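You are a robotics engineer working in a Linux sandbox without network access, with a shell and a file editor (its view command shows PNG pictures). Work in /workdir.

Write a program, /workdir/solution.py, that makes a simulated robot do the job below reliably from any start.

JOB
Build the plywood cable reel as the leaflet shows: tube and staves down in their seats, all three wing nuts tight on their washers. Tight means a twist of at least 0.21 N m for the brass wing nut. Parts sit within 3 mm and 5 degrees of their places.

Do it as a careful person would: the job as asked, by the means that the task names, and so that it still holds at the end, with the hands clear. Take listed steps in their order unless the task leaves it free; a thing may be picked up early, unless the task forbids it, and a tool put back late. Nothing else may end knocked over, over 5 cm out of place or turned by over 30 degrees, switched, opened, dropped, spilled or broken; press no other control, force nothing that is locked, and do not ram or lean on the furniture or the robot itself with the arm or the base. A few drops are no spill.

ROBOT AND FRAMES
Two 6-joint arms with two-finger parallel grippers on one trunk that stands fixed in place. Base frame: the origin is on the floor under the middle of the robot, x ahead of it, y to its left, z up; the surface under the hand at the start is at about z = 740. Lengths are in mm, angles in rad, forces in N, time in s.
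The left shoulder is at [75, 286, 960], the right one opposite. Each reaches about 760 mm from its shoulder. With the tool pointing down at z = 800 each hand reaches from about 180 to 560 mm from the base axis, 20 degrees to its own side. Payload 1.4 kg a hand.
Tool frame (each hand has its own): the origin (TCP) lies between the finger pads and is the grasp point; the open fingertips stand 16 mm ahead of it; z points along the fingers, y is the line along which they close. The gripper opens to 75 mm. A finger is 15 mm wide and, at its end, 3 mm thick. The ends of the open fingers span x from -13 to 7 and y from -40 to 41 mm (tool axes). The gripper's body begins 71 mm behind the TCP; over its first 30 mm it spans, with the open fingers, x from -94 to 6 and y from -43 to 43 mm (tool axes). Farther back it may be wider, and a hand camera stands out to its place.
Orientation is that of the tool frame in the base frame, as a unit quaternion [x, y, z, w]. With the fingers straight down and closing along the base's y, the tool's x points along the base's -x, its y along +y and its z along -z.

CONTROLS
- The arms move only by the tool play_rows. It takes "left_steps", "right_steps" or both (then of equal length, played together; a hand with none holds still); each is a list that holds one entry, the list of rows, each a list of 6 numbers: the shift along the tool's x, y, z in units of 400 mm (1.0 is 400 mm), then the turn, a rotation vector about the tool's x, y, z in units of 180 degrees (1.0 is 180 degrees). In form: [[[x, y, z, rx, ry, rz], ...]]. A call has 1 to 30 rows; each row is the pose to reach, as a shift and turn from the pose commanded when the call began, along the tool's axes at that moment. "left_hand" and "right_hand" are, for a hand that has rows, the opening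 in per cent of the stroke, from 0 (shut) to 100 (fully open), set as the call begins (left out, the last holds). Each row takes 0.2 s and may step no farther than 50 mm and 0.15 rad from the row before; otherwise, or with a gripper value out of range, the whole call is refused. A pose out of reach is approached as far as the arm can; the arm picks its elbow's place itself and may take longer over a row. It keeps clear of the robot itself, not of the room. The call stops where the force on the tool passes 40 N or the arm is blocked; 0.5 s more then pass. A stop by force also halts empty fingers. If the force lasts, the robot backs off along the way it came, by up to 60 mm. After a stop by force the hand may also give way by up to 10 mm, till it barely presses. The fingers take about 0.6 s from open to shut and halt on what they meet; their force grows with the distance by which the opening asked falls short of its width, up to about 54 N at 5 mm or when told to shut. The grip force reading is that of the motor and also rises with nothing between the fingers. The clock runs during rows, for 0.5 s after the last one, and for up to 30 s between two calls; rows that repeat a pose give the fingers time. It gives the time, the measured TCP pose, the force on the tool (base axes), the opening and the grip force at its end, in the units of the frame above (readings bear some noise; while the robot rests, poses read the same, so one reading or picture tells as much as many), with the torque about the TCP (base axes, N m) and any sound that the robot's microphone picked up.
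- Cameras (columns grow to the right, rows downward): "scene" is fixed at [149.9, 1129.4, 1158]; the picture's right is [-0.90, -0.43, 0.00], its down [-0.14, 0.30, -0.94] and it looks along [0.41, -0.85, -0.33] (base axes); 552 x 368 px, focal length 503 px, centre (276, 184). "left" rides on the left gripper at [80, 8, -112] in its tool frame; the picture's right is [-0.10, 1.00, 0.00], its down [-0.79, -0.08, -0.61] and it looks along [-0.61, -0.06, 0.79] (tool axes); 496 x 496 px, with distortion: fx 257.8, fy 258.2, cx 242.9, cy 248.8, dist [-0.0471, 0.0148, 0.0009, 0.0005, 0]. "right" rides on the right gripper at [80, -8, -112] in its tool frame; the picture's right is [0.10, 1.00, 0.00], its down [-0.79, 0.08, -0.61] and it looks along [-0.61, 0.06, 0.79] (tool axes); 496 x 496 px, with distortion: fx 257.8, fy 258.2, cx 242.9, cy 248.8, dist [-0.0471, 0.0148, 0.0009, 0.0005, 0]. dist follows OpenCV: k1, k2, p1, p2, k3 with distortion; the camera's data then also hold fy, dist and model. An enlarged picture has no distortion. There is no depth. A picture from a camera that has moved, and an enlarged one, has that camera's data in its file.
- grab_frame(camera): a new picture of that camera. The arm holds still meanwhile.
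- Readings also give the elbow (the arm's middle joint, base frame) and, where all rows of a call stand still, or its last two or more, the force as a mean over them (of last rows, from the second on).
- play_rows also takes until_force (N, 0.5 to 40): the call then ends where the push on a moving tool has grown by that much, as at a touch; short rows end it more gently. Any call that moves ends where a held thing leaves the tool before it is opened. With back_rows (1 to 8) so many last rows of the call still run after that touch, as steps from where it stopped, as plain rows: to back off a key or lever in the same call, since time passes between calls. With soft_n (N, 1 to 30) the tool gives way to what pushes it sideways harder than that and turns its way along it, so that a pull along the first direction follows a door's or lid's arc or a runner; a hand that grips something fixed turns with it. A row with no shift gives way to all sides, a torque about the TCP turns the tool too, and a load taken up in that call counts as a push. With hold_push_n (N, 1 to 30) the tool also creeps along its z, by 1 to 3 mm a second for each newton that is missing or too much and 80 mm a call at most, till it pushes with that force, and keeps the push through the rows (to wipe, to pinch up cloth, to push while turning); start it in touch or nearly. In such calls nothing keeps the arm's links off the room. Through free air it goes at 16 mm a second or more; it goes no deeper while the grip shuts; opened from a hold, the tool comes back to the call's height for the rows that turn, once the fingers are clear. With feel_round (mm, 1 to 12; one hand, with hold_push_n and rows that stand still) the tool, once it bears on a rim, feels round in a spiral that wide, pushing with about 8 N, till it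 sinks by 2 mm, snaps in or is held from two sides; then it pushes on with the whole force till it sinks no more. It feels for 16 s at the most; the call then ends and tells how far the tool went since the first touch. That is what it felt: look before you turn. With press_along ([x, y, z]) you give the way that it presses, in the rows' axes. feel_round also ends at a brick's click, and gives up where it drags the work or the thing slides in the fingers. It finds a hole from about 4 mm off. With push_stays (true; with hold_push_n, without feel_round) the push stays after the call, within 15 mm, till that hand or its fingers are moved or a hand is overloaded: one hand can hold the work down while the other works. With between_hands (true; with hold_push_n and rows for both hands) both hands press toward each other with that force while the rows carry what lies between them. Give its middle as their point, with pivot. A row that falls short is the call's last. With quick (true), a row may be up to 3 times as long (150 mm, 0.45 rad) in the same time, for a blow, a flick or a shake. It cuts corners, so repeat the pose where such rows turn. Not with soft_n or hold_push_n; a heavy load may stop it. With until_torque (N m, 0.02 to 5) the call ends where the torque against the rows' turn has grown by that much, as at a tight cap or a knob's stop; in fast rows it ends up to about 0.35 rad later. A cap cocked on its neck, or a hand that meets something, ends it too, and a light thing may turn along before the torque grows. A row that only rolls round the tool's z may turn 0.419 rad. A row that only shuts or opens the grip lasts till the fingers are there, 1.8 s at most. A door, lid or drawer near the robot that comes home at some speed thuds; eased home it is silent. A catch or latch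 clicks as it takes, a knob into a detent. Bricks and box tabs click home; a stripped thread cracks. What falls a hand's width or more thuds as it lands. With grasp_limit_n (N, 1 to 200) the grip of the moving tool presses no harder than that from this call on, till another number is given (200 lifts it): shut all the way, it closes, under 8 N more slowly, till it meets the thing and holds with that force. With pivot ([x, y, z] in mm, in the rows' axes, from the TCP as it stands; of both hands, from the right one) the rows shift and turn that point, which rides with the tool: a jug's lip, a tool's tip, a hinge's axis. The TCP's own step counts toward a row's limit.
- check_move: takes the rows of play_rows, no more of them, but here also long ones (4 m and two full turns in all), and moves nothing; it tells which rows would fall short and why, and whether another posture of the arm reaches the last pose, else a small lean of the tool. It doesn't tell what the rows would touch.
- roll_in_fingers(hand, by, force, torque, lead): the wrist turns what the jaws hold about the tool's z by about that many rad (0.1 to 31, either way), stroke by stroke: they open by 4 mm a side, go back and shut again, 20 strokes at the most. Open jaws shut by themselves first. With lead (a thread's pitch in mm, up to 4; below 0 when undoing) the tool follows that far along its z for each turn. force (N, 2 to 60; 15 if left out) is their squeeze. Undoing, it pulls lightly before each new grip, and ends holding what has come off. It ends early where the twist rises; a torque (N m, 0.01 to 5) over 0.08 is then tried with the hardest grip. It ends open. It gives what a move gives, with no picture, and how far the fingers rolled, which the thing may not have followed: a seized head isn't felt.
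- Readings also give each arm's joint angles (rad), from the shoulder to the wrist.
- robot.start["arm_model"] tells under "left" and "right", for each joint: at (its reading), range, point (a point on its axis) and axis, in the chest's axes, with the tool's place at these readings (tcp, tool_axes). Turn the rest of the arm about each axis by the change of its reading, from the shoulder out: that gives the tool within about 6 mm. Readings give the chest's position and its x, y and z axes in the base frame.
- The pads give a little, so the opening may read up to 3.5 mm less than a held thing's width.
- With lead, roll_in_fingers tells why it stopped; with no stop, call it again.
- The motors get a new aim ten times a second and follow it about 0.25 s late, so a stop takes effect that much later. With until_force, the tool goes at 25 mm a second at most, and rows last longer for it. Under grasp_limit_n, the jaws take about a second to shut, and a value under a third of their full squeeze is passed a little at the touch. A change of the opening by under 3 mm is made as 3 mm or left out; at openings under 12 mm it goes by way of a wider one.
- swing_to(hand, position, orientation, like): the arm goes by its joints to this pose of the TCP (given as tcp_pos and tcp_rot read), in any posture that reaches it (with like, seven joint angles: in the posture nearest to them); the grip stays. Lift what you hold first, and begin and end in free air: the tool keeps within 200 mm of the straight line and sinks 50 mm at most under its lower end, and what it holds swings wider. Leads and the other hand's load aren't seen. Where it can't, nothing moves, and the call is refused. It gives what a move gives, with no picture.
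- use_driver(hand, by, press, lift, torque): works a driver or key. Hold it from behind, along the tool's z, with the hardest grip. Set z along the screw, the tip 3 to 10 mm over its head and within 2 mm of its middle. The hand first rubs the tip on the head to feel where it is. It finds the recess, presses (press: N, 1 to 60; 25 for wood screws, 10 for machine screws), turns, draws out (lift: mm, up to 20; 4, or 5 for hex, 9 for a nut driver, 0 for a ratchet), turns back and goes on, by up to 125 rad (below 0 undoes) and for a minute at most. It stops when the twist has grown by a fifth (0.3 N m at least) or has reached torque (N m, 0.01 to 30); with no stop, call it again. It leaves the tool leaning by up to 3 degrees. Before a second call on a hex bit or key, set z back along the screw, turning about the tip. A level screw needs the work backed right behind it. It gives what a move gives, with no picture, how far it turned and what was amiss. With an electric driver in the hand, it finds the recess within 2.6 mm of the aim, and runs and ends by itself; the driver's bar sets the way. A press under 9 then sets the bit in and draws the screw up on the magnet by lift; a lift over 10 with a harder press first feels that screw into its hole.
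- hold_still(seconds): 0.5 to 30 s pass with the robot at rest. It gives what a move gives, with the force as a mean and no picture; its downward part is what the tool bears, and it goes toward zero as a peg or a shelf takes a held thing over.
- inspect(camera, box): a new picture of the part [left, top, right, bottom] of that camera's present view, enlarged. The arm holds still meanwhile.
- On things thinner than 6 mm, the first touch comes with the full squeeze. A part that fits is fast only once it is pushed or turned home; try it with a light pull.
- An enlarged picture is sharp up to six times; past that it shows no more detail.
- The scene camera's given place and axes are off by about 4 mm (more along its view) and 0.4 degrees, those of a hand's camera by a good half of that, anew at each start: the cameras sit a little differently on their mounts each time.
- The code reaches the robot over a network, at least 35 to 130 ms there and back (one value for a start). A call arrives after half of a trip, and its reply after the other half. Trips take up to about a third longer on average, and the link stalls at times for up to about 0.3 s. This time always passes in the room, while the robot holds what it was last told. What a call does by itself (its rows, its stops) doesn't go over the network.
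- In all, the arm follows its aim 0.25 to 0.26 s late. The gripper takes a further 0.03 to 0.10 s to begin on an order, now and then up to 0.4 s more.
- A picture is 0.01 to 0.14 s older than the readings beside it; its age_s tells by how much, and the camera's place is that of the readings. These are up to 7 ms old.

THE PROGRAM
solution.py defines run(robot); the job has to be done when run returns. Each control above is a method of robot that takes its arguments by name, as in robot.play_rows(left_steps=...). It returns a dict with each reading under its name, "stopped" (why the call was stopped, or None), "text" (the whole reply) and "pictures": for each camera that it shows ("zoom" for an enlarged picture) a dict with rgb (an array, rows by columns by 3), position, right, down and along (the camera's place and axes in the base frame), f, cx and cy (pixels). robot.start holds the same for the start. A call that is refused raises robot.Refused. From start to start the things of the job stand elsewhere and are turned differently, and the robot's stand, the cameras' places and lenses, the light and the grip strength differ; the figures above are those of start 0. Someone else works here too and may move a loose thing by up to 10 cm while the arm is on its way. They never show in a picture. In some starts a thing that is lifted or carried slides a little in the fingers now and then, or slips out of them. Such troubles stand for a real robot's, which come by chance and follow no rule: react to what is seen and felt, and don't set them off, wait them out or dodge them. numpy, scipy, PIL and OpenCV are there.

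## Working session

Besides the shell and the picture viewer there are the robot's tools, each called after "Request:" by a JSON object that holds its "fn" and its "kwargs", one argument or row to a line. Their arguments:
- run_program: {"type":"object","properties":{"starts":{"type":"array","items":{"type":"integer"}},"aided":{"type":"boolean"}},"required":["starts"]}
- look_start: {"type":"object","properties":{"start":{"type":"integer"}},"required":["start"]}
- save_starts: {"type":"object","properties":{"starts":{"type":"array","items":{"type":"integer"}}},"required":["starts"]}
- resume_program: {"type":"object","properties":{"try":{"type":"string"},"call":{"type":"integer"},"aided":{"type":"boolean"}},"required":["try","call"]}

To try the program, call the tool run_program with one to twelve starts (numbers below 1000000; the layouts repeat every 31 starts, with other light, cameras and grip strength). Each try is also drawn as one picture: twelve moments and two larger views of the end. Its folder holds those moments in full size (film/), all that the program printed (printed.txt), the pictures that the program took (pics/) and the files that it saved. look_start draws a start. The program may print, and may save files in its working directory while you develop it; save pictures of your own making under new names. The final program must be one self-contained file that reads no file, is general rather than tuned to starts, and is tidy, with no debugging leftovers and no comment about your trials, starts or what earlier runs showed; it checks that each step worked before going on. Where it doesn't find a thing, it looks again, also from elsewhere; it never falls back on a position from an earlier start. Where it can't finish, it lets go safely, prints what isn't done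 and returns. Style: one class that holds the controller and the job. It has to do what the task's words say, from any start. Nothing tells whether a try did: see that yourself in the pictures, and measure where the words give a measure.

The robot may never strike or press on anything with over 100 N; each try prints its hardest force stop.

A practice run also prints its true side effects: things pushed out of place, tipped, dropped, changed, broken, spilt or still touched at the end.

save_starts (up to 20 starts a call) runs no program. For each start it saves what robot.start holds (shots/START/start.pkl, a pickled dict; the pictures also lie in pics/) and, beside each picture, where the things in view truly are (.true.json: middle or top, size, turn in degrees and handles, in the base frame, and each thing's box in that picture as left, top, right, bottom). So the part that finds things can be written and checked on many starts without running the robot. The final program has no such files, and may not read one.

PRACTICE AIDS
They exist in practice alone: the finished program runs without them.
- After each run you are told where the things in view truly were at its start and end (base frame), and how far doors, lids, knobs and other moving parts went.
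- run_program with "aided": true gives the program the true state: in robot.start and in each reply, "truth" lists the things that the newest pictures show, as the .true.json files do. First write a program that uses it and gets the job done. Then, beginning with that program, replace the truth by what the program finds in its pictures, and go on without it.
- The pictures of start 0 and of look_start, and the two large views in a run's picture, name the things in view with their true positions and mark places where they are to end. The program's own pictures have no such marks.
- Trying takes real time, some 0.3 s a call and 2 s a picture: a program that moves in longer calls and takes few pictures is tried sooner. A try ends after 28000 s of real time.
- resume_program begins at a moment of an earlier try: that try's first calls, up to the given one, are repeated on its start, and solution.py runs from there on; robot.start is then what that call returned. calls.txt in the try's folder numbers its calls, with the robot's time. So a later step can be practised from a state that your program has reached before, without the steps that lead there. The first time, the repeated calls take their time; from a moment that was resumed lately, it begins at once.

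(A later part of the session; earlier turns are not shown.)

```bash
cd /workdir; cat src/b_shapes.py
```

```text
# ---------------------------------------------------------------- solids
# A solid has a signed distance, convex parts that cover it, and edge samples: rows of place, tangent and the normals of the two faces.
# A shape's edges have a fifth row, with the widths of those faces.

def ring(inner, outer, low, high, at=(0, 0, 0), heading=0.0, half=PI, cut=None):
    """An upright disc, ring or sector of a ring; with cut, a "blind" or "through" one taken out of what came before it."""
    frame = shift(*at) @ turn("z", heading)
    bottom, top = low - 30 * (cut == "through"), high + 30 * bool(cut)

    def distance(p):
        x, y = p[..., 0] - at[0], p[..., 1] - at[1]
        radius = np.hypot(x, y)
        side = np.maximum(radius - outer, inner - radius) if inner else radius - outer
        if half < PI:
            along, across = x * frame[0, 0] + y * frame[1, 0], np.abs(y * frame[0, 0] - x * frame[1, 0])
            side = np.maximum(side, across * np.cos(half) - along * np.sin(half))
        end = np.maximum(bottom - p[..., 2], p[..., 2] - top)
        return np.minimum(np.maximum(side, end), 0) + np.hypot(np.maximum(side, 0), np.maximum(end, 0))

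    def edges(step):
        rows, outward = [], -1 if cut else 1
        for radius, sign in ((outer, outward), (inner, -outward))[:2 if inner else 1]:
            count = max(16, int(2 * half * radius / step))
            for angle in half * ((2 * np.arange(count) + 1) / count - 1):
                out, along = polar(1, angle), polar(1, angle + PI / 2)
                rows += [(radius * out + z * UP, along, sign * out, cap * UP) for z, cap in ((low, -1), (high, 1))]
        if not cut:
            count = max(12, int(2 * half * outer / 5))
            for angle in half * ((2 * np.arange(count) + 1) / count - 1):
                rows += line(polar(outer, angle, low), polar(outer, angle, high),
                             polar(1, angle - half / count), polar(1, angle + half / count), 1.5 * step)
        for end in (-1, 1) if half < PI and not cut else ():
            face, out = polar(1, end * (half + PI / 2)), polar(1, end * half)
            for radius, sign in ((outer, 1), (inner, -1)):
                rows += line(radius * out + low * UP, radius * out + high * UP, face, sign * out, step)
            for z, cap in ((low, -1), (high, 1)):
                rows += line(inner * out + z * UP, outer * out + z * UP, face, cap * UP, min(step, 2.5))
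        rows = np.array(rows) @ frame[:3, :3].T
        rows[:, 0] += at
        return rows

    count = 4 if half < PI else 1
    parts = [polar(np.array([inner, outer])[:, None, None], heading + np.linspace(-half, half, 25)[i:i + 24 // count + 1, None],
                   np.array([low, high])).reshape(-1, 3) + at for i in range(0, 24, 24 // count)]
    return SimpleNamespace(distance=distance, edges=edges, cut=cut, parts=parts)


def block(corners):
    """The convex hull of the corners."""
    corners = np.array(corners, float)
    hull = ConvexHull(corners)
    planes = np.unique(hull.equations.round(5), axis=0)

    def edges(step):
        rows = []
        for i, (simplex, neighbours) in enumerate(zip(hull.simplices, hull.neighbors)):
            for k, j in enumerate(neighbours):
                a, b = hull.equations[[i, j], :3]
                if i < j and a @ b < 0.999:
                    rows += line(*corners[np.delete(simplex, k)], a, b, step)
        return np.array(rows)

    return SimpleNamespace(distance=lambda p: (p @ planes[:, :3].T + planes[:, 3]).max(-1), edges=edges, cut=None,
                           parts=[corners])


def box(xs, ys, zs):
    return block([(x, y, z) for x in xs for y in ys for z in zs])


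def line(start, end, normal_a, normal_b, step):
    count = max(1, round(norm(end - start) / step))
    return [(start + (end - start) * (i + 0.5) / count, unit(end - start), normal_a, normal_b) for i in range(count)]


def make_shape(solids, step, grasps, colour=None, period=2 * PI, mass=0.0, tilts=(0,)):
    """Joins solids into the model of a thing, with its true edges and some points inside it.

    It looks the same after a turn by the period (0: by any angle), and can rest on a floor at each of the tilts (degrees).
    """
    def distance(p):
        result = solids[0].distance(p)
        for solid in solids[1:]:
            result = np.maximum(result, -solid.distance(p)) if solid.cut else np.minimum(result, solid.distance(p))
        return result

    edges = np.vstack([solid.edges(step) for solid in solids])
    place, _, a, b = edges.transpose(1, 0, 2)
    edges = edges[(distance(place + 0.5 * a) > 0.2) & (distance(place + 0.5 * b) > 0.2)
                  & (distance(place - 0.5 * (a + b)) < 0)]
    place, _, a, b = edges.transpose(1, 0, 2)
    depths = np.arange(0.5, 30, 0.5)[:, None, None]
    widths = [np.cumprod(distance(place - 0.3 * own - depths * other) < 0, 0).sum(0) * 0.5 for own, other in ((a, b), (b, a))]
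    edges = np.concatenate([edges, np.c_[widths[0], widths[1], np.zeros(len(edges))][:, None]], 1)
    low, high = place.min(0), place.max(0)
    samples = np.random.default_rng(0).uniform(low - 16, high + 16, (60000, 3))
    depth = distance(samples)
    inside, around = samples[depth < 0], samples[(depth > 7) & (depth < 16)]
    centre = inside.mean(0)
    rests = [shift(*-spot(attitude, centre)[:2], -carry(attitude, place)[:, 2].min()) @ attitude
             for attitude in turn("y", np.radians(tilts))]
    return SimpleNamespace(distance=distance, edges=edges, low=low, high=high, inside=inside[:60], around=around[:200],
                           parts=[part for solid in solids if not solid.cut for part in solid.parts],
                           centre=centre, radius=norm(place - centre).max(), outline=thin(place, 1.5 * step),
                           grasps=grasps, colour=colour, period=period, mass=mass, rests=rests)


def thin(points, spacing):
    return points[np.unique(np.floor(points / spacing), axis=0, return_index=True)[1]]


# ---------------------------------------------------------------- the parts

PLY = 12.0
GROOVE = 6.0
ROD_TOP = 147.0
HUB_PLATE = 2.0
BOARD = 8.0
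RIB = 8.0
FINGERTIP = 16.0
HEADINGS = np.arange(24) * PI / 12
# At this lean the wrist's middle stands right over the grasp, so it keeps its place while a nut is turned.
NUT_LEAN = 0.26
ROD_PLACES = polar(48.0, THIRDS + PI / 3)
WOOD, BLUE, BRASS, STEEL, BARE = range(5)
TINTS = np.array([[1, 0, -0.5], [-1, 0, 1], [0.5, 0.5, -0.8], [0.2, 0.2, 0.6]])


def pinch(point, heading, lean, width, spare, cost=0.0, by_tips=False, floor=False, rest=EYE, final=True):
    """A grasp in a thing's frame, given for one of its rests. The point is the TCP, or by_tips the fingertips.

    With floor the fingertips stand on a surface there. Without a width, the thing turns as it likes in the jaws. The jaws
    come wider by spare; where that is negative, they hold by spreading in a hole.
    """
    pose = pointing(point, heading, lean)
    if by_tips or floor:
        x = 5 * np.sin(1.6 * lean)
        pose = shift(z=6 * abs(np.sin(lean)) - x * np.sin(lean)) @ pose @ shift(-x, 0, -FINGERTIP)
    return SimpleNamespace(pose=invert(rest) @ pose, up=rest[2, :3], width=width, opening=(width or 0) + spare, cost=cost,
                           shut=width + 12 if spare < 0 else 0, floor=floor, final=final)


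def drive_holes():
    return [ring(0, 12.65, -PLY, 0, at, cut="through") for at in polar(105.0, THIRDS)]


def reel_shape():
    """The bottom flange with its rods; the origin is the middle of its upper face."""
    solids = [ring(0, 134, -PLY, 0), *drive_holes(), ring(62.85, 75.05, -GROOVE, 0, cut="blind"),
              ring(0, 17.2, -GROOVE, 0, cut="blind"), ring(0, 13.3, -PLY, -GROOVE, cut="through")]
    solids += [ring(0, 2.8, 0, ROD_TOP - 22, at) for at in ROD_PLACES]
    grasps = [pinch(rod + 75 * UP, heading, lean, 5.6, 24) for rod in ROD_PLACES for heading in HEADINGS
              for lean in (0.6, 0.8, 1.0)]
    grasps += [pinch(rod + 137 * UP, heading, lean, 5.6, 14, by_tips=True, final=False) for rod in ROD_PLACES
               for heading in HEADINGS for lean in (0.3, 0.6, 0.9)]
    return make_shape(solids, 6.0, grasps, WOOD, 2 * PI / 3, 0.55)


def flange_shape():
    """What shows of either flange when other parts stand on it."""
    return make_shape([ring(0, 134, -PLY, 0), *drive_holes()], 6.0, [], WOOD, 2 * PI / 3)


def rod_shape():
    """The threaded end of a rod; the origin is its tip."""
    solids = [block([*polar(3.0, HEADINGS, -22.0), *polar(3.0, HEADINGS, -1.2), *polar(1.85, HEADINGS)])]
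    return make_shape(solids, 1.2, [], STEEL, 0)


def top_shape():
    solids = [ring(0, 134, -PLY, 0), *drive_holes(), ring(0, 16.45, -PLY, 0, cut="through")]
    solids += [ring(0, 3.6, -PLY, 0, at, cut="through") for at in ROD_PLACES]
    grasps = [pinch(polar(7.8 * lean - 4.4, heading, -10.0), heading, lean, 23.5, -19, 4 * abs(lean - 0.35), by_tips=True)
              for heading in HEADINGS for lean in (0.2, 0.35, 0.5, 0.65, 0.8)]
    return make_shape(solids, 6.0, grasps, WOOD, 2 * PI / 3, 0.45)


def stave_shape():
    """The origin is on the drum's axis, at the stave's foot. Grasps from which the camera sees that foot cost less."""
    grasps = [pinch(polar(68.5, angle, 115 + 3 * max(lean, 0)), angle + side * PI / 2, lean, 11.5, 18,
                    abs(lean - 0.2) + 12 * max(-lean, 0) + 2.5 * max(-side * angle, 0))
              for angle in np.linspace(-0.8, 0.8, 9) for side in (-1, 1) for lean in np.arange(-0.5, 1.3, 0.25)]
    grasps += [pinch(polar(68.7, -0.9 * side, 113), side * (PI / 2 - 0.85), lean, 11, 18, 3.0)
               for side in (-1, 1) for lean in (0.75, 1.0, 1.2, 1.4, 1.57)]
    return make_shape([ring(64, 74, 0, 126, half=np.radians(57.8))], 5.0, grasps, WOOD, 2 * PI, 0.1, (0, 90, -90))


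def tube_shape():
    grasps = [pinch(120 * UP, heading, lean, 32, 20, abs(lean - 0.2) + 6 * max(-lean, 0)) for heading in HEADINGS
              for lean in (-0.5, -0.25, 0, 0.25, 0.5, 0.75, 1.0, 1.2, 1.4, 1.57)]
    return make_shape([ring(12.6, 16, 0, 136)], 4.0, grasps, STEEL, 0, 0.06, (0, 90))


def hub_shape():
    solids = [ring(0, 62, 0, HUB_PLATE), ring(0, 17, HUB_PLATE, 16), ring(0, 13.3, 0, 16, cut="through")]
    solids += [ring(0, 3.5, 0, HUB_PLATE, at, cut="through") for at in ROD_PLACES]
    grasps = [pinch(HUB_PLATE * UP, heading, lean, 34, 16, abs(lean - 0.2), floor=True) for heading in HEADINGS
              for lean in (-0.4, -0.2, 0, 0.2, 0.4, 0.6, 0.75, 0.85)]
    grasps += [pinch(polar(-3, heading, 7), heading, 0.95, 34, 16, 4.0, by_tips=True) for heading in HEADINGS]
    return make_shape(solids, 4.0, grasps, BLUE, 2 * PI / 3, 0.1)


def washer_shape():
    grasps = [pinch(-RIB * UP, heading, lean, 22, 14, 2 * abs(lean - 0.25), floor=True) for heading in HEADINGS
              for lean in (-0.2, 0, 0.2, 0.4, 0.6, 0.75)]
    grasps += [pinch(0 * UP, heading, lean, 22, 14, 20 + 10 * lean, floor=True) for heading in HEADINGS
               for lean in (0, 0.3, 0.6, 0.8)]
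    return make_shape([ring(3.3, 11.5, 0, 2)], 1.8, grasps, STEEL, 0, 0.006)


def nut_shape():
    """The origin is the middle of the bearing face; the wings reach along y."""
    wing = [(6.8, 1.7), (13, 4.9), (16.5, 13.9), (14, 18), (9, 17), (4.9, 8.2)]
    solids = [block([*polar(7, HEADINGS), *polar(5.9, HEADINGS, 8)]), ring(0, 3.3, 0, 8, cut="through")]
    solids += [block([(x, side * y, z) for y, z in wing for x in (-1.5, 1.5)]) for side in (-1, 1)]
    shape = make_shape(solids, 1.3, [], BRASS, 2 * PI, 0.012, (113, 0, 161))
    shape.grasps = [pinch(polar(-1.7, heading), heading, NUT_LEAN, 13.5, 18, floor=True) for heading in (PI / 2, -PI / 2)]
    for rest in shape.rests:
        shape.grasps += [pinch(spot(rest, 14 * UP) * LEVEL, heading, lean, 33, 14, 1.0, floor=True, rest=rest, final=False)
                         for heading in (0, PI) for lean in (0, 0.12) if rest is not shape.rests[1]]
        shape.grasps += [pinch(spot(rest, (8 + 6 * across) * UP) * LEVEL, heading, lean, None, 50, 10 + 5 * across,
                               floor=True, rest=rest, final=False)
                         for heading, across in zip(HEADINGS, np.cos(HEADINGS) ** 2) for lean in (0.3, 0.55, 0.8)]
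    return shape


def board_shape():
    return make_shape([box((-65, 65), (-65, 65), (0, BOARD))], 6.0, [])


def ribs_shape():
    """The three ribs on the board that bear the washers, with a margin."""
    solids = [box((16, 54), (y - 6, y + 6), (0, BOARD + RIB - 0.5)) for y in (-44, 0, 44)]
    return make_shape(solids, 6.0, [])


def looks_round(shape, pose):
    return shape.period < PI and pose[2, 2] > 0.7


def nearest_rest(shape, pose):
    return max(shape.rests, key=lambda rest: rest[2, :3] @ pose[2, :3])


def standing(shape, pose, rest, floor):
    """The pose nearest to the given one in which the shape lies in this rest on a level floor."""
    R = pose[:3, :3] @ rest[:3, :3].T
    yaw = np.arctan2(R[1, 0] - R[0, 1], R[0, 0] + R[1, 1])
    return shift(*spot(pose, shape.centre)[:2], floor) @ turn("z", yaw) @ rest


def kind_of(name):
    return name.split()[0]


# ---------------------------------------------------------------- the gripper

FINGER_SECTIONS = [(16, -5.6, 3), (5, -16, 5), (-11, -31, 8.5), (-25, -44, 14), (-38, -58, 19), (-51, -94, 26),
                   (-71, -94, 26)]
ARM_BALLS = [(1, (0, 0, z), 48) for z in (60, 130, 200, 264)] + [(2, (x, 0, 50), 42) for x in (50, 100, 150, 200, 245)]
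ARM_BALLS += [(3, (30, 0, 10), 40), (3, (74, 0, 42), 36), (4, (0, 0, 0), 38), (5, (40, 0, 0), 36), (5, (72, 0, 0), 42)]


def gripper_pieces(opening):
    """The corners of the convex pieces of the gripper, in the tool's frame."""
    pieces = []
    for side in (-1, 1):
        rims = [[(x, side * (opening / 2 + y), z) for x in (6, back) for y in (0, thickness)]
                for z, back, thickness in FINGER_SECTIONS]
        pieces += [np.array(a + b) for a, b in zip(rims, rims[1:])]
    for xs, ys, zs in (((-94, 6), (-44, 44), (-86, -71)), ((-73, -15), (-29, 29), (-170, -86))):
        pieces.append(np.array([(x, y, z) for x in xs for y in ys for z in zs], float))
    return pieces


@lru_cache(maxsize=None)
def gripper_balls(hand, opening):
    """Balls (x, y, z, radius) that cover the gripper and its camera; they are small near the fingertips."""
    balls = []
    depths, backs, thicknesses = np.array(FINGER_SECTIONS)[::-1].T
    for z in (16, 12, 7, 1, -6, -14, -23, -33, -44, -56, -67):
        back, thickness = np.interp(z, depths, backs), np.interp(z, depths, thicknesses)
        radius = thickness / 2
        count = int((6 - back - thickness) / max(4.0, 0.8 * thickness)) + 2
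        for x in np.linspace(6 - radius, back + radius, count):
            balls += [(x, side * (opening / 2 + radius), min(z, FINGERTIP - radius), radius) for side in (-1, 1)]
    balls += [(x, y, -79, 14) for x in np.linspace(-82, -6, 5) for y in (-33, -11, 11, 33)]
    balls += [(x, 8 * SIDE[hand], -118, 9) for x in (0, 18, 36, 54)] + [(82, 8 * SIDE[hand], -118, 16)]
    return np.array(balls)
```

```bash
cd /workdir; cat src/j_job.py src/f_move.py
```

```text
    # ------------------------------------------------------------ the job

    def survey_pictures(self):
        """Pictures of the whole table, from the empty hands high above it and from the scene camera."""
        views, hands = [], [hand for hand in SIDE if not self.arms[hand].held]
        for stations in zip(*(SURVEY_STATIONS[hand] for hand in hands)):
            paths = {}
            for hand, (heading, radius, height, lean, roll) in zip(hands, stations):
                goal = arm_joints(pointing(polar(radius, heading, height - 960), heading, lean, roll))
                paths[hand] = self.paced(np.array([self.arms[hand].q, goal]), 30, 15)
            self.play(paths, opening=75)
            views += [self.shoot(hand) for hand in hands]
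        return views + [self.shoot("scene")]

    def stances(self, name, fallen):
        """The ways in which a thing may lie: its rest, the height of its floor, and how loose its tilt is."""
        kind = kind_of(name)
        rests, deck = self.shapes[kind].rests, TABLE + PLY
        if fallen and self.things["top"].seat is not None:
            deck = self.pose("top")[2, 3]
        if kind == "flange":
            return [(rests[0], deck - PLY, 0.004)]
        if kind == "top":
            floors = [TABLE + REST_HEIGHT] + fallen * [TABLE + 5, deck + 125, deck + ROD_TOP - 8]
            return [(rests[0], floor, 0.12) for floor in floors]
        if kind in ("washer", "nut"):
            floors = [TABLE + 2, TABLE + 10] + ([deck + 1] if deck > TABLE + PLY else [])
            usual = [(rest, floor, 0.04) for floor in floors for rest in rests] + [(rests[0], TABLE + 3, 0.3)]
            return [(rests[0], TABLE + BOARD + RIB, 0.01)] * (kind == "washer") + usual
        if kind == "reel" or not fallen:
            return [(rests[0], TABLE, 0.002 if kind == "reel" else 0.004)]
        return [(rest, floor, tilt) for floor, tilt in ((TABLE, 0.004), (TABLE + 8, 0.12), (deck + 6, 0.12)) for rest in rests]

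    def survey(self):
        """Finds the parts and maps the table. What stays hidden is searched for again when it is needed."""
        views = self.survey_pictures()
        for name in PARTS:
            if not self.find(views, name, self.stances(name, False)):
                self.register(name, shift(450, 0, TABLE), np.ones(6))
                self.things[name].lost = True
            if name == "washer 2":
                self.place_board()
        self.map_table(views)
        for k, place in enumerate(ROD_PLACES):
            self.register(f"rod {k}", shift(*place + ROD_TOP * UP), [0.2, 0.2, 0.4, 0.002, 0.002, 0.001], "reel")

    def seats(self, name):
        """The poses in the room at which a part may be mounted."""
        kind = kind_of(name)
        yaws = {"stave": np.zeros(1), "top": THIRDS, "hub": THIRDS}.get(kind, HEADINGS)
        places = [EYE]
        if kind == "stave":
            places = turn("z", THIRDS + PI / 3)
        elif kind in ("washer", "nut"):
            places = [shift(*self.nodes[f"rod {k}"].pose[:2, 3]) for k in range(3)]
        taken = [thing.seat for thing in self.things.values() if thing.kind == kind and thing.seat is not None]
        seats = np.array([shift(z=SEATINGS[kind].height) @ place @ turn("z", yaw) for place in places for yaw in yaws])
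        centre = self.shapes[kind].centre
        return self.pose("reel") @ seats[[all(norm(spot(seat, centre) - spot(other, centre)) > 20 for other in taken)
                                          for seat in seats]]

    def choose_station(self):
        """The nearest free place for the reel at which the left hand can turn a nut on each rod, and what is in the way."""
        here, base = self.centre("reel")[:2], self.nodes["left base"].pose[:2, 3]
        places = np.vstack([here, np.stack(np.meshgrid(np.arange(280, 560, 8.0), np.arange(-60, 460, 8.0)), -1).reshape(-1, 2)])
        drags, radii = norm(places - here), norm(places - base)
        sweeps = np.where(drags > 0, SWEEP - 20 + np.minimum(drags / 6, 20), 0)
        farthest = norm(places[:, None] - here + carry(self.pose("reel"), ROD_PLACES)[:, :2] - base).max(1)
        costs = drags / 60 + (np.maximum(farthest - FARTHEST_ROD, 0) / 9) ** 2 + (np.maximum(330 - radii, 0) / 20) ** 2
        costs += 2 * (drags > 0) + (np.maximum(140 - self.inland[map_cells(places)], 0) / 15) ** 2 * (drags > 0)
        costs += np.where(self.off_rest[map_cells(places)] < sweeps, 1000, 0)
        blockers = {}
        for name in self.others("reel"):
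            if self.nodes[name].parent is None:
                outline = carry(self.pose(name), self.things[name].shape.outline)[:, None, :2]
                overlap = sweeps - segment_distance(outline, here, places).min(0)
                if kind_of(name) in ("board", "washer", "top"):
                    costs += (np.maximum(overlap, 0) / 3) ** 2
                else:
                    blockers[name] = overlap > 0
                    costs += 4 * blockers[name]
        best = costs.argmin()
        return places[best], [name for name, blocks in blockers.items() if blocks[best]]

    def drag_reel(self, place):
        """Pulls the reel over the table by one of its rods."""
        bare = all(thing.seat is None for thing in self.things.values())
        grasps = [grasp for grasp in self.shapes["reel"].grasps if grasp.final == bare]
        poses = np.array([grasp.pose for grasp in grasps])
        start, way = self.pose("reel"), np.r_[place - self.centre("reel")[:2], 0]
        leading = unit((start @ poses - start)[:, :2, 3]) @ unit(way[:2])
        costs = {hand: 4 * (1 - leading) + sum(self.move_cost(hand, "reel", shift(*share * way) @ start, poses, grasps[0].opening, False)
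                                               for share in (0, 0.5, 1.1)) for hand in SIDE}
        hand = min(SIDE, key=lambda hand: costs[hand].min())
        if np.isinf(costs[hand].min()):
            raise Trouble("no way to pull the reel")
        grasp = grasps[costs[hand].argmin()]
        if self.grasp(hand, "reel", grasp):
            before = self.pose(hand)
            try:
                self.glide(hand, [shift(*way + 6 * unit(way)) @ before], step=5, free=False, press=1.5)
            finally:
                pose = shift(*(self.pose(hand) - before)[:2, 3]) @ self.pose("reel")
                self.anchor("reel", None, pose, self.room_spread("reel", pose, 3 + norm(way) / 20, 0.5, 0.002, norm(way) / 600))
                self.arms[hand].way_out = self.approach("reel", self.pose(hand), EYE)[1::-1]
            self.release(hand, grasp.opening)
            self.withdraw(hand)
            if not self.look(hand, [self.cover()])[self.cover()]:
                self.locate_reel()

    def station_reel(self):
        """Brings the bottom flange to where the left hand can work all three rods from above."""
        for _ in range(5):
            try:
                if self.things["reel"].lost:
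                    self.locate_reel()
                place, blockers = self.choose_station()
                if norm(place - self.centre("reel")[:2]) < 14:
                    break
                self.kept = self.centre("reel")[:2], place
                for name in blockers:
                    self.bring(name, to_seat=False)
                self.drag_reel(place)
            except Trouble as trouble:
                print(trouble)
                self.recover()
            finally:
                self.kept = None
        self.stationed = True

    def shaded(self, name):
        """Whether neither hand could get at a thing once the top flange is on."""
        pose, costs = self.lying(name), []
        grasps = [grasp for grasp in self.things[name].shape.grasps if pose[2, :3] @ grasp.up > 0.97]
        tools = np.stack(self.approach(name, pose, np.array([grasp.pose for grasp in grasps])), 1)
        for margin in (0, 30):
            self.register("top shadow", shift(z=SEATINGS["top"].height + margin), np.full(6, 1e-3), "reel")
            costs.append([self.path_cost(hand, tools, grasps[-1].opening, PARTS[1:]) for hand in SIDE])
        del self.things["top shadow"]
        return np.max(costs, 0).min() > 7

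    def clear_shade(self):
        """Moves the nuts that the finished reel would put out of reach."""
        for name in self.others(None):
            if kind_of(name) == "nut" and self.shaded(name):
                try:
                    self.bring(name, to_seat=False)
                except Trouble as trouble:
                    print(trouble)

    def do_step(self, kind):
        """Mounts all parts of a kind, the nearest first. One that gives trouble is tried again after the others."""
        names = sorted((name for name in PARTS if kind_of(name) == kind), key=lambda name: self.centre(name)[0])
        for last_round in (False, True):
            for name in names:
                if not self.things[name].checked:
                    try:
                        self.bring(name)
                    except Trouble as trouble:
                        if last_round or any(arm.held for arm in self.arms.values()):
                            raise
                        print(trouble)

    def finish(self):
        """Sets down what is still in a hand and takes both hands clear."""
        for hand, arm in self.arms.items():
            try:
                self.recover()
                if arm.held:
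                    self.put_back(hand)
                self.park(hand)
            except Trouble as trouble:
                print(trouble)

    def build(self):
        try:
            for hand in SIDE:
                self.resync(hand)
            self.survey()
            self.station_reel()
            self.clear_shade()
            for kind in SEATINGS:
                self.do_step(kind)
        except Trouble as trouble:
            print(trouble)
        self.finish()
        undone = [name for name in PARTS[1:] if name not in self.things or not self.things[name].checked]
        print("not done: " + ", ".join(undone) if undone else "the reel is built and its nuts are tight")


def run(robot):
    ReelBuilder(robot).build()
    # ------------------------------------------------------------ moving

    def solve(self, hand, tools):
        """The joint readings at which the tool truly stands at a pose, or at each of many."""
        true = arm_joints(invert(self.nodes[hand + " base"].pose) @ tools)
        reachable = np.isfinite(true).all(-1)
        q = true.copy()
        for _ in range(3 if true.size < 3000 else 1):
            q[reachable] += true[reachable] - self.true_joints(hand, q[reachable])
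        return q

    def lag_terms(self, hand, q, way):
        """What the command must lead a joint by is made of a bias, friction, friction from weight, and the load's pull."""
        own, carried = weight_torques(q, *self.load(hand))
        return np.stack(np.broadcast_arrays(1.0, way, way * np.abs(own + carried), -carried / STIFFNESS), -1)

    def lead(self, hand, q, way):
        """The command that holds the joints at q, or just turns them the given ways."""
        return q + dot(self.lag_terms(hand, q, way), self.arms[hand].lag)

    def send(self, commands, opening=None, **options):
        """Plays rows of joint commands, for one hand or both."""
        rows = {}
        for hand, joints in commands.items():
            rows[hand], last = [], self.arms[hand].command
            for q in np.clip(joints, LOWEST + 0.004, HIGHEST - 0.004):
                rows[hand] += list(subdivided(last, q, 3 if options.get("quick") else 1))
                last = q
        length = max(map(len, rows.values()))
        rows = {hand: np.array(joints + joints[-1:] * (length - len(joints))) for hand, joints in rows.items()}
        if opening is not None:
            options.update({hand + "_hand": float(np.clip(opening / 0.75, 0, 100)) for hand in rows})
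        for first in range(0, length, 30):
            for hand, joints in rows.items():
                arm, joints = self.arms[hand], joints[first:first + 30]
                steps = untwist(invert(arm_frames(arm.command)[6]) @ arm_frames(joints)[6])
                options[hand + "_steps"] = [(steps / [400, 400, 400, PI, PI, PI]).tolist()]
                arm.command = joints[-1]
            try:
                reply = self.robot.play_rows(**options)
            except self.robot.Refused as refusal:
                for hand in rows:
                    self.resync(hand)
                raise Trouble(f"the move was refused: {refusal}")
            self.read(reply)
            shortfalls = [float(mm) for mm in re.findall(r"short by ([0-9.]+) mm", reply["text"])]
            if reply["stopped"] or "out of reach" in reply["text"]:
                for hand in rows:
                    self.resync(hand)
                if reply["stopped"] or max(shortfalls, default=np.inf) > 10:
                    raise Trouble("the move was cut short: " + (reply["stopped"] or "out of reach"))

    def play(self, paths, free=True, press=0.0, focus=np.zeros(3), **options):
        """Moves the hands along paths of joint readings, bearing down with a force at a point of the tool.

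        In free air the joints' lag is learned from the outcome.
        """
        commands, last_ways = {}, {}
        for hand, path in paths.items():
            ways, way, last = [], np.zeros(6), self.arms[hand].q
            for q in path:
                turning = np.abs(q - last) > PLAY
                way, last = np.where(turning, np.sign(q - last), way), np.where(turning, q, last)
                ways.append(way)
            last_ways[hand], rests = way, 2 if options.get("quick") else 1
            path = np.vstack([path] + rests * [path[-1:]])
            bearing = weight_torques(path, press / 9.81, focus)[1] / STIFFNESS
            commands[hand] = self.lead(hand, path, np.array(ways + rests * ways[-1:])) + bearing
        paths = {hand: np.vstack([self.arms[hand].q, path]) for hand, path in paths.items()}
        self.send(commands, **options)
        for hand, path in paths.items():
            arm = self.arms[hand]
            for j in range(6):
                far = path[np.abs(path[:, j] - path[-1, j]) > 0.02, j]
                if len(far) and abs(arm.q[j] - far[-1]) > 0.01:
                    arm.way[j] = np.sign(arm.q[j] - far[-1])
                    arm.extra[j] = 0
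                    if free and not options.get("quick") and arm.way[j] == last_ways[hand][j]:
                        self.learn_lag(hand, j)

    def read(self, reply):
        for hand, arm in self.arms.items():
            self.note_joints(hand, self.joint_reading(reply, hand))
            arm.opening, arm.torque = reply[hand + "_opening"], reply[hand + "_ft_torque"]

    def note_joints(self, hand, q):
        arm = self.arms[hand]
        moved = np.abs(q - arm.q) > 0.0007
        arm.way = np.clip(arm.way + moved * (q - arm.q) / PLAY, -1, 1)
        if moved.any():
            self.set_joints(hand, q)
        arm.q = q

    def learn_lag(self, hand, j):
        arm = self.arms[hand]
        terms = self.lag_terms(hand, arm.q, arm.way)[j]
        arm.lag_spread[j] += np.diag(np.square([0.001, 0.0003, 0, 0]))
        lever = arm.lag_spread[j] @ terms
        gain = lever / (terms @ lever + 0.004 ** 2)
        arm.lag[j] += gain * np.clip(arm.command[j] - arm.q[j] - terms @ arm.lag[j], -0.012, 0.012)
        arm.lag_spread[j] -= np.outer(gain, lever)

    def resync(self, hand):
        """At the start and after a stop the robot's own command is unknown; a swing to where the hand stands sets it."""
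        arm = self.arms[hand]
        arm.command = arm.q
        for height in (0, 3, 8):
            command = self.lead(hand, arm.q, 0.0)
            tool = shift(z=height) @ arm.base @ arm_frames(np.clip(command, LOWEST + 0.01, HIGHEST - 0.01))[6]
            try:
                reply = self.robot.swing_to(hand=hand, position=tool[:3, 3].tolist(),
                                            orientation=Rotation.from_matrix(tool[:3, :3]).as_quat().tolist())
            except self.robot.Refused:
                continue
            self.read(reply)
            arm.command = arm.q if reply["stopped"] else arm_joints(invert(arm.base) @ tool)
            if not reply["stopped"]:
                return

    def glide(self, hand, waypoints, step=7.0, **options):
        """Moves the tool along straight lines, by about step mm a row."""
        tools, last = [], self.pose(hand)
        for goal in waypoints:
            move = untwist(invert(last) @ goal)
            count = int(max(norm(move[:3]), 200 * norm(move[3:])) / step) + 1
            tools += list(last @ twist(np.linspace(0, 1, count + 1)[1:, None] * move))
            last = goal
        path = self.solve(hand, np.array(tools))
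        if joint_slack(path).min() < -0.02:
            raise Trouble("a pose is out of reach")
        self.play({hand: path}, **options)

    def nudge(self, hand, wanted):
        """Turns sticking joints by a few mrad, with a short pulse beyond their friction, and learns what that takes."""
        arm = self.arms[hand]
        before, way = arm.q, np.sign(wanted)
        side, each = (way > 0).astype(int), np.arange(6)
        pulse = self.lead(hand, before, 1.25 * way) + way * arm.extra[each, side] + wanted / PULSE_GAIN
        self.send({hand: np.array([pulse, self.lead(hand, before + wanted, 0.0)])})
        got = way * (arm.q - before)
        short = (np.abs(wanted) - got) / PULSE_GAIN
        arm.extra[each, side] += np.abs(way) * np.where(got < 0.0005, np.clip(short, 0.003, 0.008), 0.35 * short)
        arm.extra = np.clip(arm.extra, -0.012, 0.025)

    def offsets(self, hand, goal, focus):
        """The shift and turn (room axes) from a point of the tool to its goal, and how the joints move that point."""
        tool = self.pose(hand)
        A = adjoint(invert(shift(*spot(tool, focus))) @ tool)
        return A @ untwist(invert(tool) @ goal), A @ arm_screws(self.true_joints(hand, self.arms[hand].q))

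    def settle(self, hand, goal, allowed, focus=np.zeros(3), tries=7):
        """Brings a point of the tool to its goal within what is allowed in level, height, tilt and yaw.

        Where no height is given, it brings the point to where a turn of the shoulder alone lowers it onto the goal.
        Gives how many corrections that took.
        """
        level, height, tilt, yaw = allowed
        weights, stalls = 1 / np.array([level, level, height or 1, tilt, tilt, yaw]), 1.0
        for count in range(tries):
            error, slope = self.offsets(hand, goal, focus)
            if norm(error[:2]) > 6 or norm(error[3:5]) > tilt + 0.05 or abs(error[5]) > yaw + 0.05:
                self.glide(hand, [goal if height else self.poised(hand, goal)], step=4)
                continue
            if height is None:
                if not 0.3 * POISE < -error[2] < 2 * POISE:
                    self.lower(hand, -error[2] - POISE - stalls * np.sign(error[2] + POISE), focus)
                    stalls += 2.5
                    continue
                share = slope[:, 1] / slope[2, 1]
                error, slope = error - share * error[2], slope - np.outer(share, slope[2])
            error, slope = weights * error, weights[:, None] * slope
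            self.note_settle(hand, count, error)
            if max(norm(error[:2]), abs(error[2]), norm(error[3:5]), abs(error[5])) < 1:
                return count
            steps = np.linalg.pinv(slope * JOINT_SETS[:, None], 1e-6) @ error * JOINT_SETS
            noise = norm(slope.T) * 0.6 * (PULSE_NOISE * JOINT_SETS + 0.2 * np.abs(steps))
            step = steps[np.argmin(norm(steps @ slope.T - error) ** 2 + norm(noise) ** 2 + norm(steps / 0.04) ** 2)]
            if np.abs(step).max() > 0.025:
                self.play({hand: self.arms[hand].q + np.array([step / 2, step])})
            else:
                self.nudge(hand, step * 0.014 / max(0.014, np.abs(step).max()))
        return tries

    def note_settle(self, *what):
        pass

    def poised(self, hand, goal):
        """The pose a little above the goal from which a turn of the shoulder alone lowers the tool onto it."""
        base = self.nodes[hand + " base"].pose
        true = arm_joints(invert(base) @ goal)
        if joint_slack(true) < -0.2:
            raise Trouble("a pose is out of reach")
        true[1] -= POISE / (norm((goal - base)[:2, 3]) - 20)
        return base @ arm_frames(true)[6]

    def lower(self, hand, depth, focus=np.zeros(3)):
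        """Lowers a point of the tool by the shoulder alone, so that friction keeps the other joints where they are."""
        angle = -depth / self.offsets(hand, self.pose(hand), focus)[1][2, 1]
        shares = np.minimum(np.arange(1, abs(depth) / 4 + 2) * 4 / abs(depth), 1)
        shoulder = np.eye(6)[1]
        self.send({hand: self.lead(hand, self.arms[hand].q + shares[:, None] * angle * shoulder, np.sign(angle) * shoulder)})

    def release(self, hand, opening):
        """Frees the jaws while the push is taken out of the arm, so that the hand neither dips nor lifts what it held."""
        arm = self.arms[hand]
        self.send({hand: self.lead(hand, arm.q[None], arm.way / 2)}, opening, grasp_limit_n=FULL_GRIP)

    def set_jaws(self, hand, opening, force=FULL_GRIP):
        self.send({hand: self.arms[hand].command[None]}, opening, grasp_limit_n=force)

    def paced(self, corners, first=12.0, last=8.0, fastest=42.0):
        """Rows along straight lines in joint space, short near both ends; a radian counts as 330 mm."""
        fine = np.vstack([corners[:1]] + [np.linspace(a, b, 21)[1:] for a, b in zip(corners, corners[1:])])
        tools = arm_frames(fine)[6]
        steps = untwist(invert(tools[:-1]) @ tools[1:])
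        along = np.r_[0, np.cumsum(np.maximum(norm(steps[:, :3]), 330 * norm(steps[:, 3:])) + 1e-6)]
        rate = 1 / np.minimum(np.minimum(first + along, last + (along[-1] - along)), fastest)
        time = np.r_[0, np.cumsum(np.diff(along) * (rate[1:] + rate[:-1]) / 2)]
        moments = np.linspace(0, time[-1], int(time[-1] + 0.7) + 2)[1:] if time[-1] > 1 else time[-1:]
        return np.array([np.interp(moments, time, joint) for joint in fine.T]).T

    def move(self, hand, goal, opening=None):
        """Brings the joints through free air to the given readings."""
        if joint_slack(goal) < 0:
            raise Trouble("a pose is out of reach")
        self.play({hand: self.route(hand, goal, max(self.arms[hand].opening, opening or 0))}, opening=opening)

    def park(self, hand):
        """Takes an arm aside, to where it least hides the reel from the scene camera."""
        goals = arm_joints(np.array([pointing(polar(250, heading, 40), heading, 0.2) for heading in SIDE[hand] * PARK_HEADINGS]))
        balls = self.arm_balls(hand, goals, 40)
        aside = segment_distance(balls[..., :3], self.pose("scene camera")[:3, 3], self.centre("reel") + 70 * UP) - balls[..., 3]
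        goal = goals[np.minimum(aside.min(1) // 25, 3).argmax()]
        if np.abs(goal - self.arms[hand].q).max() > 0.1:
            self.move(hand, goal)

    def travel(self, hand, tool, opening=None):
        """Brings the tool through free air to a pose, with the other arm out of the way."""
        self.park(OTHER[hand])
        self.move(hand, self.solve(hand, tool), opening)
```

```bash
cd /workdir; cat src/i_nuts.py; cat dev/t_drop.py; cat src/z_dev.py
```

```text
    # ------------------------------------------------------------ wing nuts

    def swing(self, hand, rod, height, angles, grasp):
        """The joint readings at which the tool holds a nut on a rod, at a height over the rod's tip and at some angles."""
        return self.solve(hand, self.pose(rod) @ shift(z=height) @ turn("z", angles) @ grasp)

    def nut_state(self, name, rod):
        """The height of a nut over a rod's tip, and its angle."""
        pose = invert(self.pose(rod)) @ self.pose(name)
        return pose[2, 3], np.arctan2(pose[1, 0], pose[0, 0])

    def start_thread(self, hand, name, rod, focus):
        """Turns the held nut on the rod's tip with a light push. Gives whether it has sunk onto the thread."""
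        grasp, (height, start) = invert(self.nodes[name].pose), self.nut_state(name, rod)
        path = self.swing(hand, rod, height, start - np.linspace(0, PI, 13), grasp)
        for _ in range(2):
            self.play({hand: path}, free=False, press=4, focus=focus)
            self.look(hand, ["hub", name], carry(self.pose(rod), polar(35, HEADINGS)))
            self.note_step(name, "started", self.nut_state(name, rod)[0])
            if self.nut_state(name, rod)[0] < -3.8:
                return True
            self.play({hand: path[::-1]}, free=False, press=4, focus=focus)
        return False

    def stroke_range(self, hand, rod, grasp):
        """The angles between which the hand can turn a nut on a rod."""
        angles = np.arange(0, 4 * PI, 0.03)
        runs = ndimage.label(joint_slack(self.swing(hand, rod, -8, angles, grasp)) > 0.04)[0]
        angles = angles[runs == np.bincount(runs, minlength=2)[1:].argmax() + 1]
        if len(angles) < 80:
            raise Trouble(f"the hand can't turn a nut on the {rod}")
        return max(angles[0], (angles[0] + angles[-1] - PI) / 2), angles[-1]

    def watch_nut(self, hand, name, turned):
        """Sees where a nut has got to after it was turned by some angle."""
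        rod = self.nodes[name].parent
        height, angle = self.nut_state(name, rod)
        pose = shift(z=max(NUT_HOME, height - turned * PITCH / (2 * PI))) @ turn("z", angle - turned)
        self.anchor(name, rod, pose, [0.15, 0.15, 0.4, 0.006, 0.006, 0.25])
        near = [other for other in self.others(name) if self.things[other].kind == "washer"]
        return self.look(hand, ["top", "hub", *near, name], carry(self.pose(rod), polar(45, HEADINGS)))[name]

    def wrist_twist(self, hand):
        """The torque with which the wrist turns what it holds clockwise, less the wrist's own friction."""
        arm = self.arms[hand]
        lag, friction = (STIFFNESS[5] * (command - arm.q)[5] for command in (arm.command, self.lead(hand, arm.q, 1.0)))
        return (lag + arm.torque[2]) / 2 - friction

    def tighten(self, hand, name):
        """Turns a nut that is started on its rod until the twist is well above what is asked, and sees that it is down."""
        arm, rod = self.arms[hand], self.nodes[name].parent
        low, high = self.stroke_range(hand, rod, self.things[name].shape.grasps[0].pose)
        if norm((self.pose(hand) - self.pose(rod))[:3, 3]) > 35:
            angle = self.square_angle(name, high)
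            self.travel(hand, shift(z=HOVER) @ self.nut_tool(name, angle), WING_CLEARANCE)
            self.watch_nut(hand, name, 0.0)
            self.glide(hand, [shift(z=25) @ self.nut_tool(name, angle)])
        try:
            turned = self.run_down(hand, name, low, high)
        finally:
            arm.way_out, arm.clear = [shift(z=lift) @ self.pose(hand) for lift in (25, HOVER)], WING_CLEARANCE
        self.release(hand, WING_CLEARANCE)
        self.withdraw(hand)
        self.watch_nut(hand, name, turned)
        if self.nut_state(name, rod)[0] > NUT_HOME + 1.2:
            raise Trouble(f"the {name} binds above its washer")
        self.things[name].checked = True

    def nut_tool(self, name, angles):
        """The poses of the tool that hold a nut low on its boss at some angles, with the fingertips clear of the washer."""
        rod = self.nodes[name].parent
        height = max(self.nut_state(name, rod)[0] + 0.5, NUT_HOME + 2)
        return self.pose(rod) @ shift(z=height) @ turn("z", angles) @ self.things[name].shape.grasps[0].pose

    def square_angle(self, name, high, turned=0.0):
        """The angle near the start of a stroke at which the jaws shut square to the wings, once these have turned on."""
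        angle = self.nut_state(name, self.nodes[name].parent)[1] - turned
        return min(high, high + 0.7 - (high + 0.7 - angle) % PI)

    def run_down(self, hand, name, low, high):
        """Turns a nut by strokes between two angles, at the end in short steps. Gives how far the last stroke went."""
        thing, rod = self.things[name], self.nodes[name].parent

        def hand_angle():
            pose = invert(self.pose(rod) @ turn("z", high - PI / 2)) @ self.pose(hand) @ invert(thing.shape.grasps[0].pose)
            return high - PI / 2 + np.arctan2(pose[1, 0], pose[0, 0])

        def swing_to(goal, **options):
            angles = np.linspace(now, goal, int(abs(goal - now) / 0.4) + 2)
            self.play({hand: self.solve(hand, self.nut_tool(name, angles[1:]))}, **options)
            return goal

        def check_grip():
            if self.arms[hand].opening < 8.5:
                raise Trouble(f"the fingers slip off the {name}")

        now, turned, twist_now, unseen, slips = hand_angle(), 0.0, 0.0, 0, 0
        for _ in range(30):
            self.release(hand, WING_CLEARANCE)
            now = swing_to(self.square_angle(name, high, turned), quick=True)
            unseen = 0 if self.watch_nut(hand, name, turned) else unseen + 1
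            if unseen > 1:
                thing.seat, thing.lost = None, True
                raise Trouble(f"the {name} is not on its rod")
            if abs(self.square_angle(name, high) - now) > 0.25:
                now = swing_to(self.square_angle(name, high), quick=True)
            self.settle(hand, self.nut_tool(name, now), (2.0, 1.2, 0.06, 0.3), FINGERTIP * UP, tries=2)
            start, height = now, self.nut_state(name, rod)[0]
            try:
                self.set_jaws(hand, 0, NUT_GRIP)
                check_grip()
                if height > NUT_HOME + 1.6 * PITCH:
                    now = swing_to(low, free=False, quick=True, press=4)
                while now > low + 0.01 and twist_now < TIGHT:
                    step = np.clip((TIGHT + 0.06 - twist_now) / NUT_STIFFNESS, 0.15, 0.8)
                    now = swing_to(max(low, now - step), free=False, press=4)
                    check_grip()
                    twist_now = self.wrist_twist(hand)
                    self.note_step(name, "twist", twist_now, self.arms[hand].opening)
            except Trouble:
                now, slips = hand_angle(), slips + 1
                if slips > 5:
                    raise
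            turned = start - now
            self.note_step(name, "stroke", height, turned, self.arms[hand].opening)
            if twist_now >= TIGHT:
                return turned
        raise Trouble(f"the {name} doesn't come tight")

class Dropper(Dev):
    def move(self, hand, goal, opening=None):
        arm = self.arms[hand]; name = arm.held
        if name and self.todo.get(kind_of(name)) and self.carrying:
            share = self.todo[kind_of(name)].pop(0)
            if share is not None:
                rows = self.route(hand, goal, arm.opening)
                self.play({hand: rows[:int(share * len(rows)) + 1]})
                self.say('DROP', name, self.centre(name).round())
                grasp = self.things[name].grasp
                self.set_jaws(hand, grasp.opening); self.set_jaws(hand, grasp.shut)
                raise Trouble('test drop')
        super().move(hand, goal, opening)

    def park(self, hand):
        self.carrying = False
        super().park(hand)
        self.carrying = True

    def tighten(self, hand, name):
        if self.quick:
            self.release(hand, WING_CLEARANCE); self.arms[hand].way_out = [shift(z=h) @ self.pose(hand) for h in (25, 50)]; self.withdraw(hand)
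            self.things[name].checked = True
        else:
            super().tighten(hand, name)

    def note_find(self, name, best):
        super().note_find(name, best)
        if self.robot.n > 25: self.say('find', name, round(best.quality, 2), *([spot(best.pose, self.shapes[kind_of(name)].centre).round(), round(np.degrees(np.arccos(best.pose[2, 2])))] if best.quality else []))


def run(robot):
    b = Dropper(Recorder(robot)); b.carrying = False; b.quick = True
    key = round(robot.start['left_tcp_pos'][0] * 10) % 4
    reel = [t for t in robot.start['truth'] if 'bottom' in t['name']][0]['centre']
    b.todo = PLANS[int(np.argmin([np.hypot(reel[0] - x, reel[1] - y) for x, y in REELS]))]
    try:
        b.build()
    except Exception:
        traceback.print_exc(limit=-4)
    finally:
        b.dump()


REELS = [(487, 263), (476, 170), (537, 257), (498, 285)]
PLANS = [dict(tube=[0.5], washer=[0.4, None, 1.0], nut=[None, 0.5, None, None, 0.9]),
         dict(hub=[0.3], washer=[0.7, None, 0.1], nut=[0.8, None, 1.0]),
         dict(top=[0.3], washer=[0.55], nut=[0.3]),
         dict(tube=[0.2], stave=[None, 0.9], hub=[0.8], washer=[0.85])]


# ================================================================ development harness (not part of the final program)
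import os, pickle, time, json, traceback
np.set_printoptions(precision=2, suppress=True, linewidth=220)
cv2.setNumThreads(1)


_print = print
def print(*a, **k):
    open('steps.txt', 'a').write('!! ' + ' '.join(map(str, a)) + '\n')
    print.count = getattr(print, 'count', 0) + 1
    if print.count < 8 or str(a[0]).startswith(('not done', 'the reel is')): _print(' '.join(map(str, a))[:100])


class Recorder:
    def __init__(self, robot):
        self.real, self.start, self.Refused = robot, robot.start, robot.Refused
        self.log, self.n, self.t, self.truth, self.shots, self.last = [], 0, 0.0, None, 0, robot.start

    def __getattr__(self, name):
        def call(**k):
            self.n += 1
            r = getattr(self.real, name)(**k)
            e = dict(r)
            e['pictures'] = {c: {a: b for a, b in p.items() if a != 'rgb'} for c, p in r.get('pictures', {}).items()}
            self.shots += len(e['pictures'])
            self.log.append((name, k, e))
            self.t = r.get('t', self.t)
            self.truth = r.get('truth', self.truth)
            if 'left_tcp_pos' in r: self.last = r
            if r.get('stopped'): print('   STOP', self.n, r['stopped'])
            if name == 'play_rows':
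                extra = [l for l in r['text'].split('\n') if not l.startswith(('left_', 'right_', 'chest', 't:', 'stops so far')) and 'allow a turn' not in l and l.strip() and l != r.get('stopped')]
                if extra: print('   TEXT', self.n, ' | '.join(extra)[:260])
            return r
        return call


class Dev(ReelBuilder):
    def __init__(self, robot):
        super().__init__(robot)
        self.fits = []

    def say(self, *a):
        open('steps.txt', 'a').write(' '.join(map(str, ['[%d %.0fs]' % (self.robot.n, self.robot.t), *a])) + '\n')

    def recover(self):
        self.say('RECOVER'); super().recover()

    def shoot(self, camera, points=None):
        view = super().shoot(camera, points)
        view.n, view.shot = self.robot.n, self.robot.shots
        return view

    def note_fit(self, view, name, fit):
        self.fits.append(dict(n=view.n, shot=view.shot, name=name, camera=view.camera, quality=fit.quality, surprise=fit.surprise, pose=fit.pose, cam=view.pose,
                              px=project(view, carry(fit.pose, fit.edges[:, 0])).astype(np.float32), good=fit.good, info=getattr(fit, 'information', None),
                              joints=view.joints, load={h: self.load(h) for h in SIDE}))

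    def note_find(self, name, best):
        self.finds = getattr(self, 'finds', []) + [(name, round(best.quality, 2))]

    def note_settle(self, hand, count, error):
        self.errors = getattr(self, 'errors', []) + [(self.robot.n, count, error.copy())]

    def read(self, reply):
        super().read(reply)
        self.robot.log[-1][2]['state'] = {h: (a.command.copy(), a.q.copy(), a.way.copy(), self.load(h)) for h, a in self.arms.items()}

    def note_step(self, *what):
        self.say(*[np.round(w, 2) if not isinstance(w, (str, bool, type(None))) else w for w in what])

    def plan(self, name, seats):
        t0 = time.process_time(); m = super().plan(name, seats)
        if m: self.say('plan', name, ' '.join('%s%d/%.0f' % (c[0][0], c[1], c[2]) for c in self.chain))
        return m

    def settle(self, hand, goal, allowed, focus=np.zeros(3), tries=7):
        n = super().settle(hand, goal, allowed, focus, tries)
        self.settles = getattr(self, 'settles', []) + [(self.robot.n, n)]
        return n

    def bring(self, name, to_seat=True):
        try:
            super().bring(name, to_seat)
        finally:
            self.snapshot(); self.say('END', name, 'done' if self.things[name].checked else ''); self.dump()

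    def survey(self):
        super().survey(); self.snapshot(); self.say('survey', ' '.join('%s:%.2f' % f for f in self.finds if f[1] < 0.7))

    def station_reel(self):
        super().station_reel(); self.snapshot(); self.say('stationed', self.centre('reel').round())

    def dump(self):
        start = {k: v for k, v in self.robot.start.items()}
        pickle.dump(dict(n0=getattr(self, 'n0', 0), start=start, log=self.robot.log, fits=self.fits, settles=getattr(self, 'settles', []), errors=getattr(self, 'errors', [])), open('log.pkl', 'wb'))

    def snapshot(self, tag=''):
        state = {k: v for k, v in self.__dict__.items() if k not in ('robot', 'shapes', 'fits', 'things', 'errors')}
        state['things'] = {n: SimpleNamespace(**{k: v for k, v in vars(t).items() if k != 'shape'}) for n, t in self.things.items()}
        state['lenses'] = {c: SimpleNamespace(f=v.f, centre=v.centre, size=v.size) for c, v in self.lenses.items()}
        pickle.dump(state, open('snap_%04d.pkl' % self.robot.n, 'wb'))
        if tag: self.say('SNAP', tag)

    @classmethod
    def restore(cls, robot, path):
        self = cls.__new__(cls)
        self.__dict__.update(pickle.load(open(path, 'rb')))
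        self.robot, self.fits = robot, []
        self.shapes = {kind: make() for kind, make in KINDS.items()}
        for t in self.things.values():
            t.shape = self.shapes[t.kind]
            for k, v in dict(hand='left', checked=t.seat is not None, failed=[], balks=[]).items(): vars(t).setdefault(k, v)
        vars(self).setdefault('stationed', True)
        robot.n = self.n0 = int(path[-8:-4])
        return self
```

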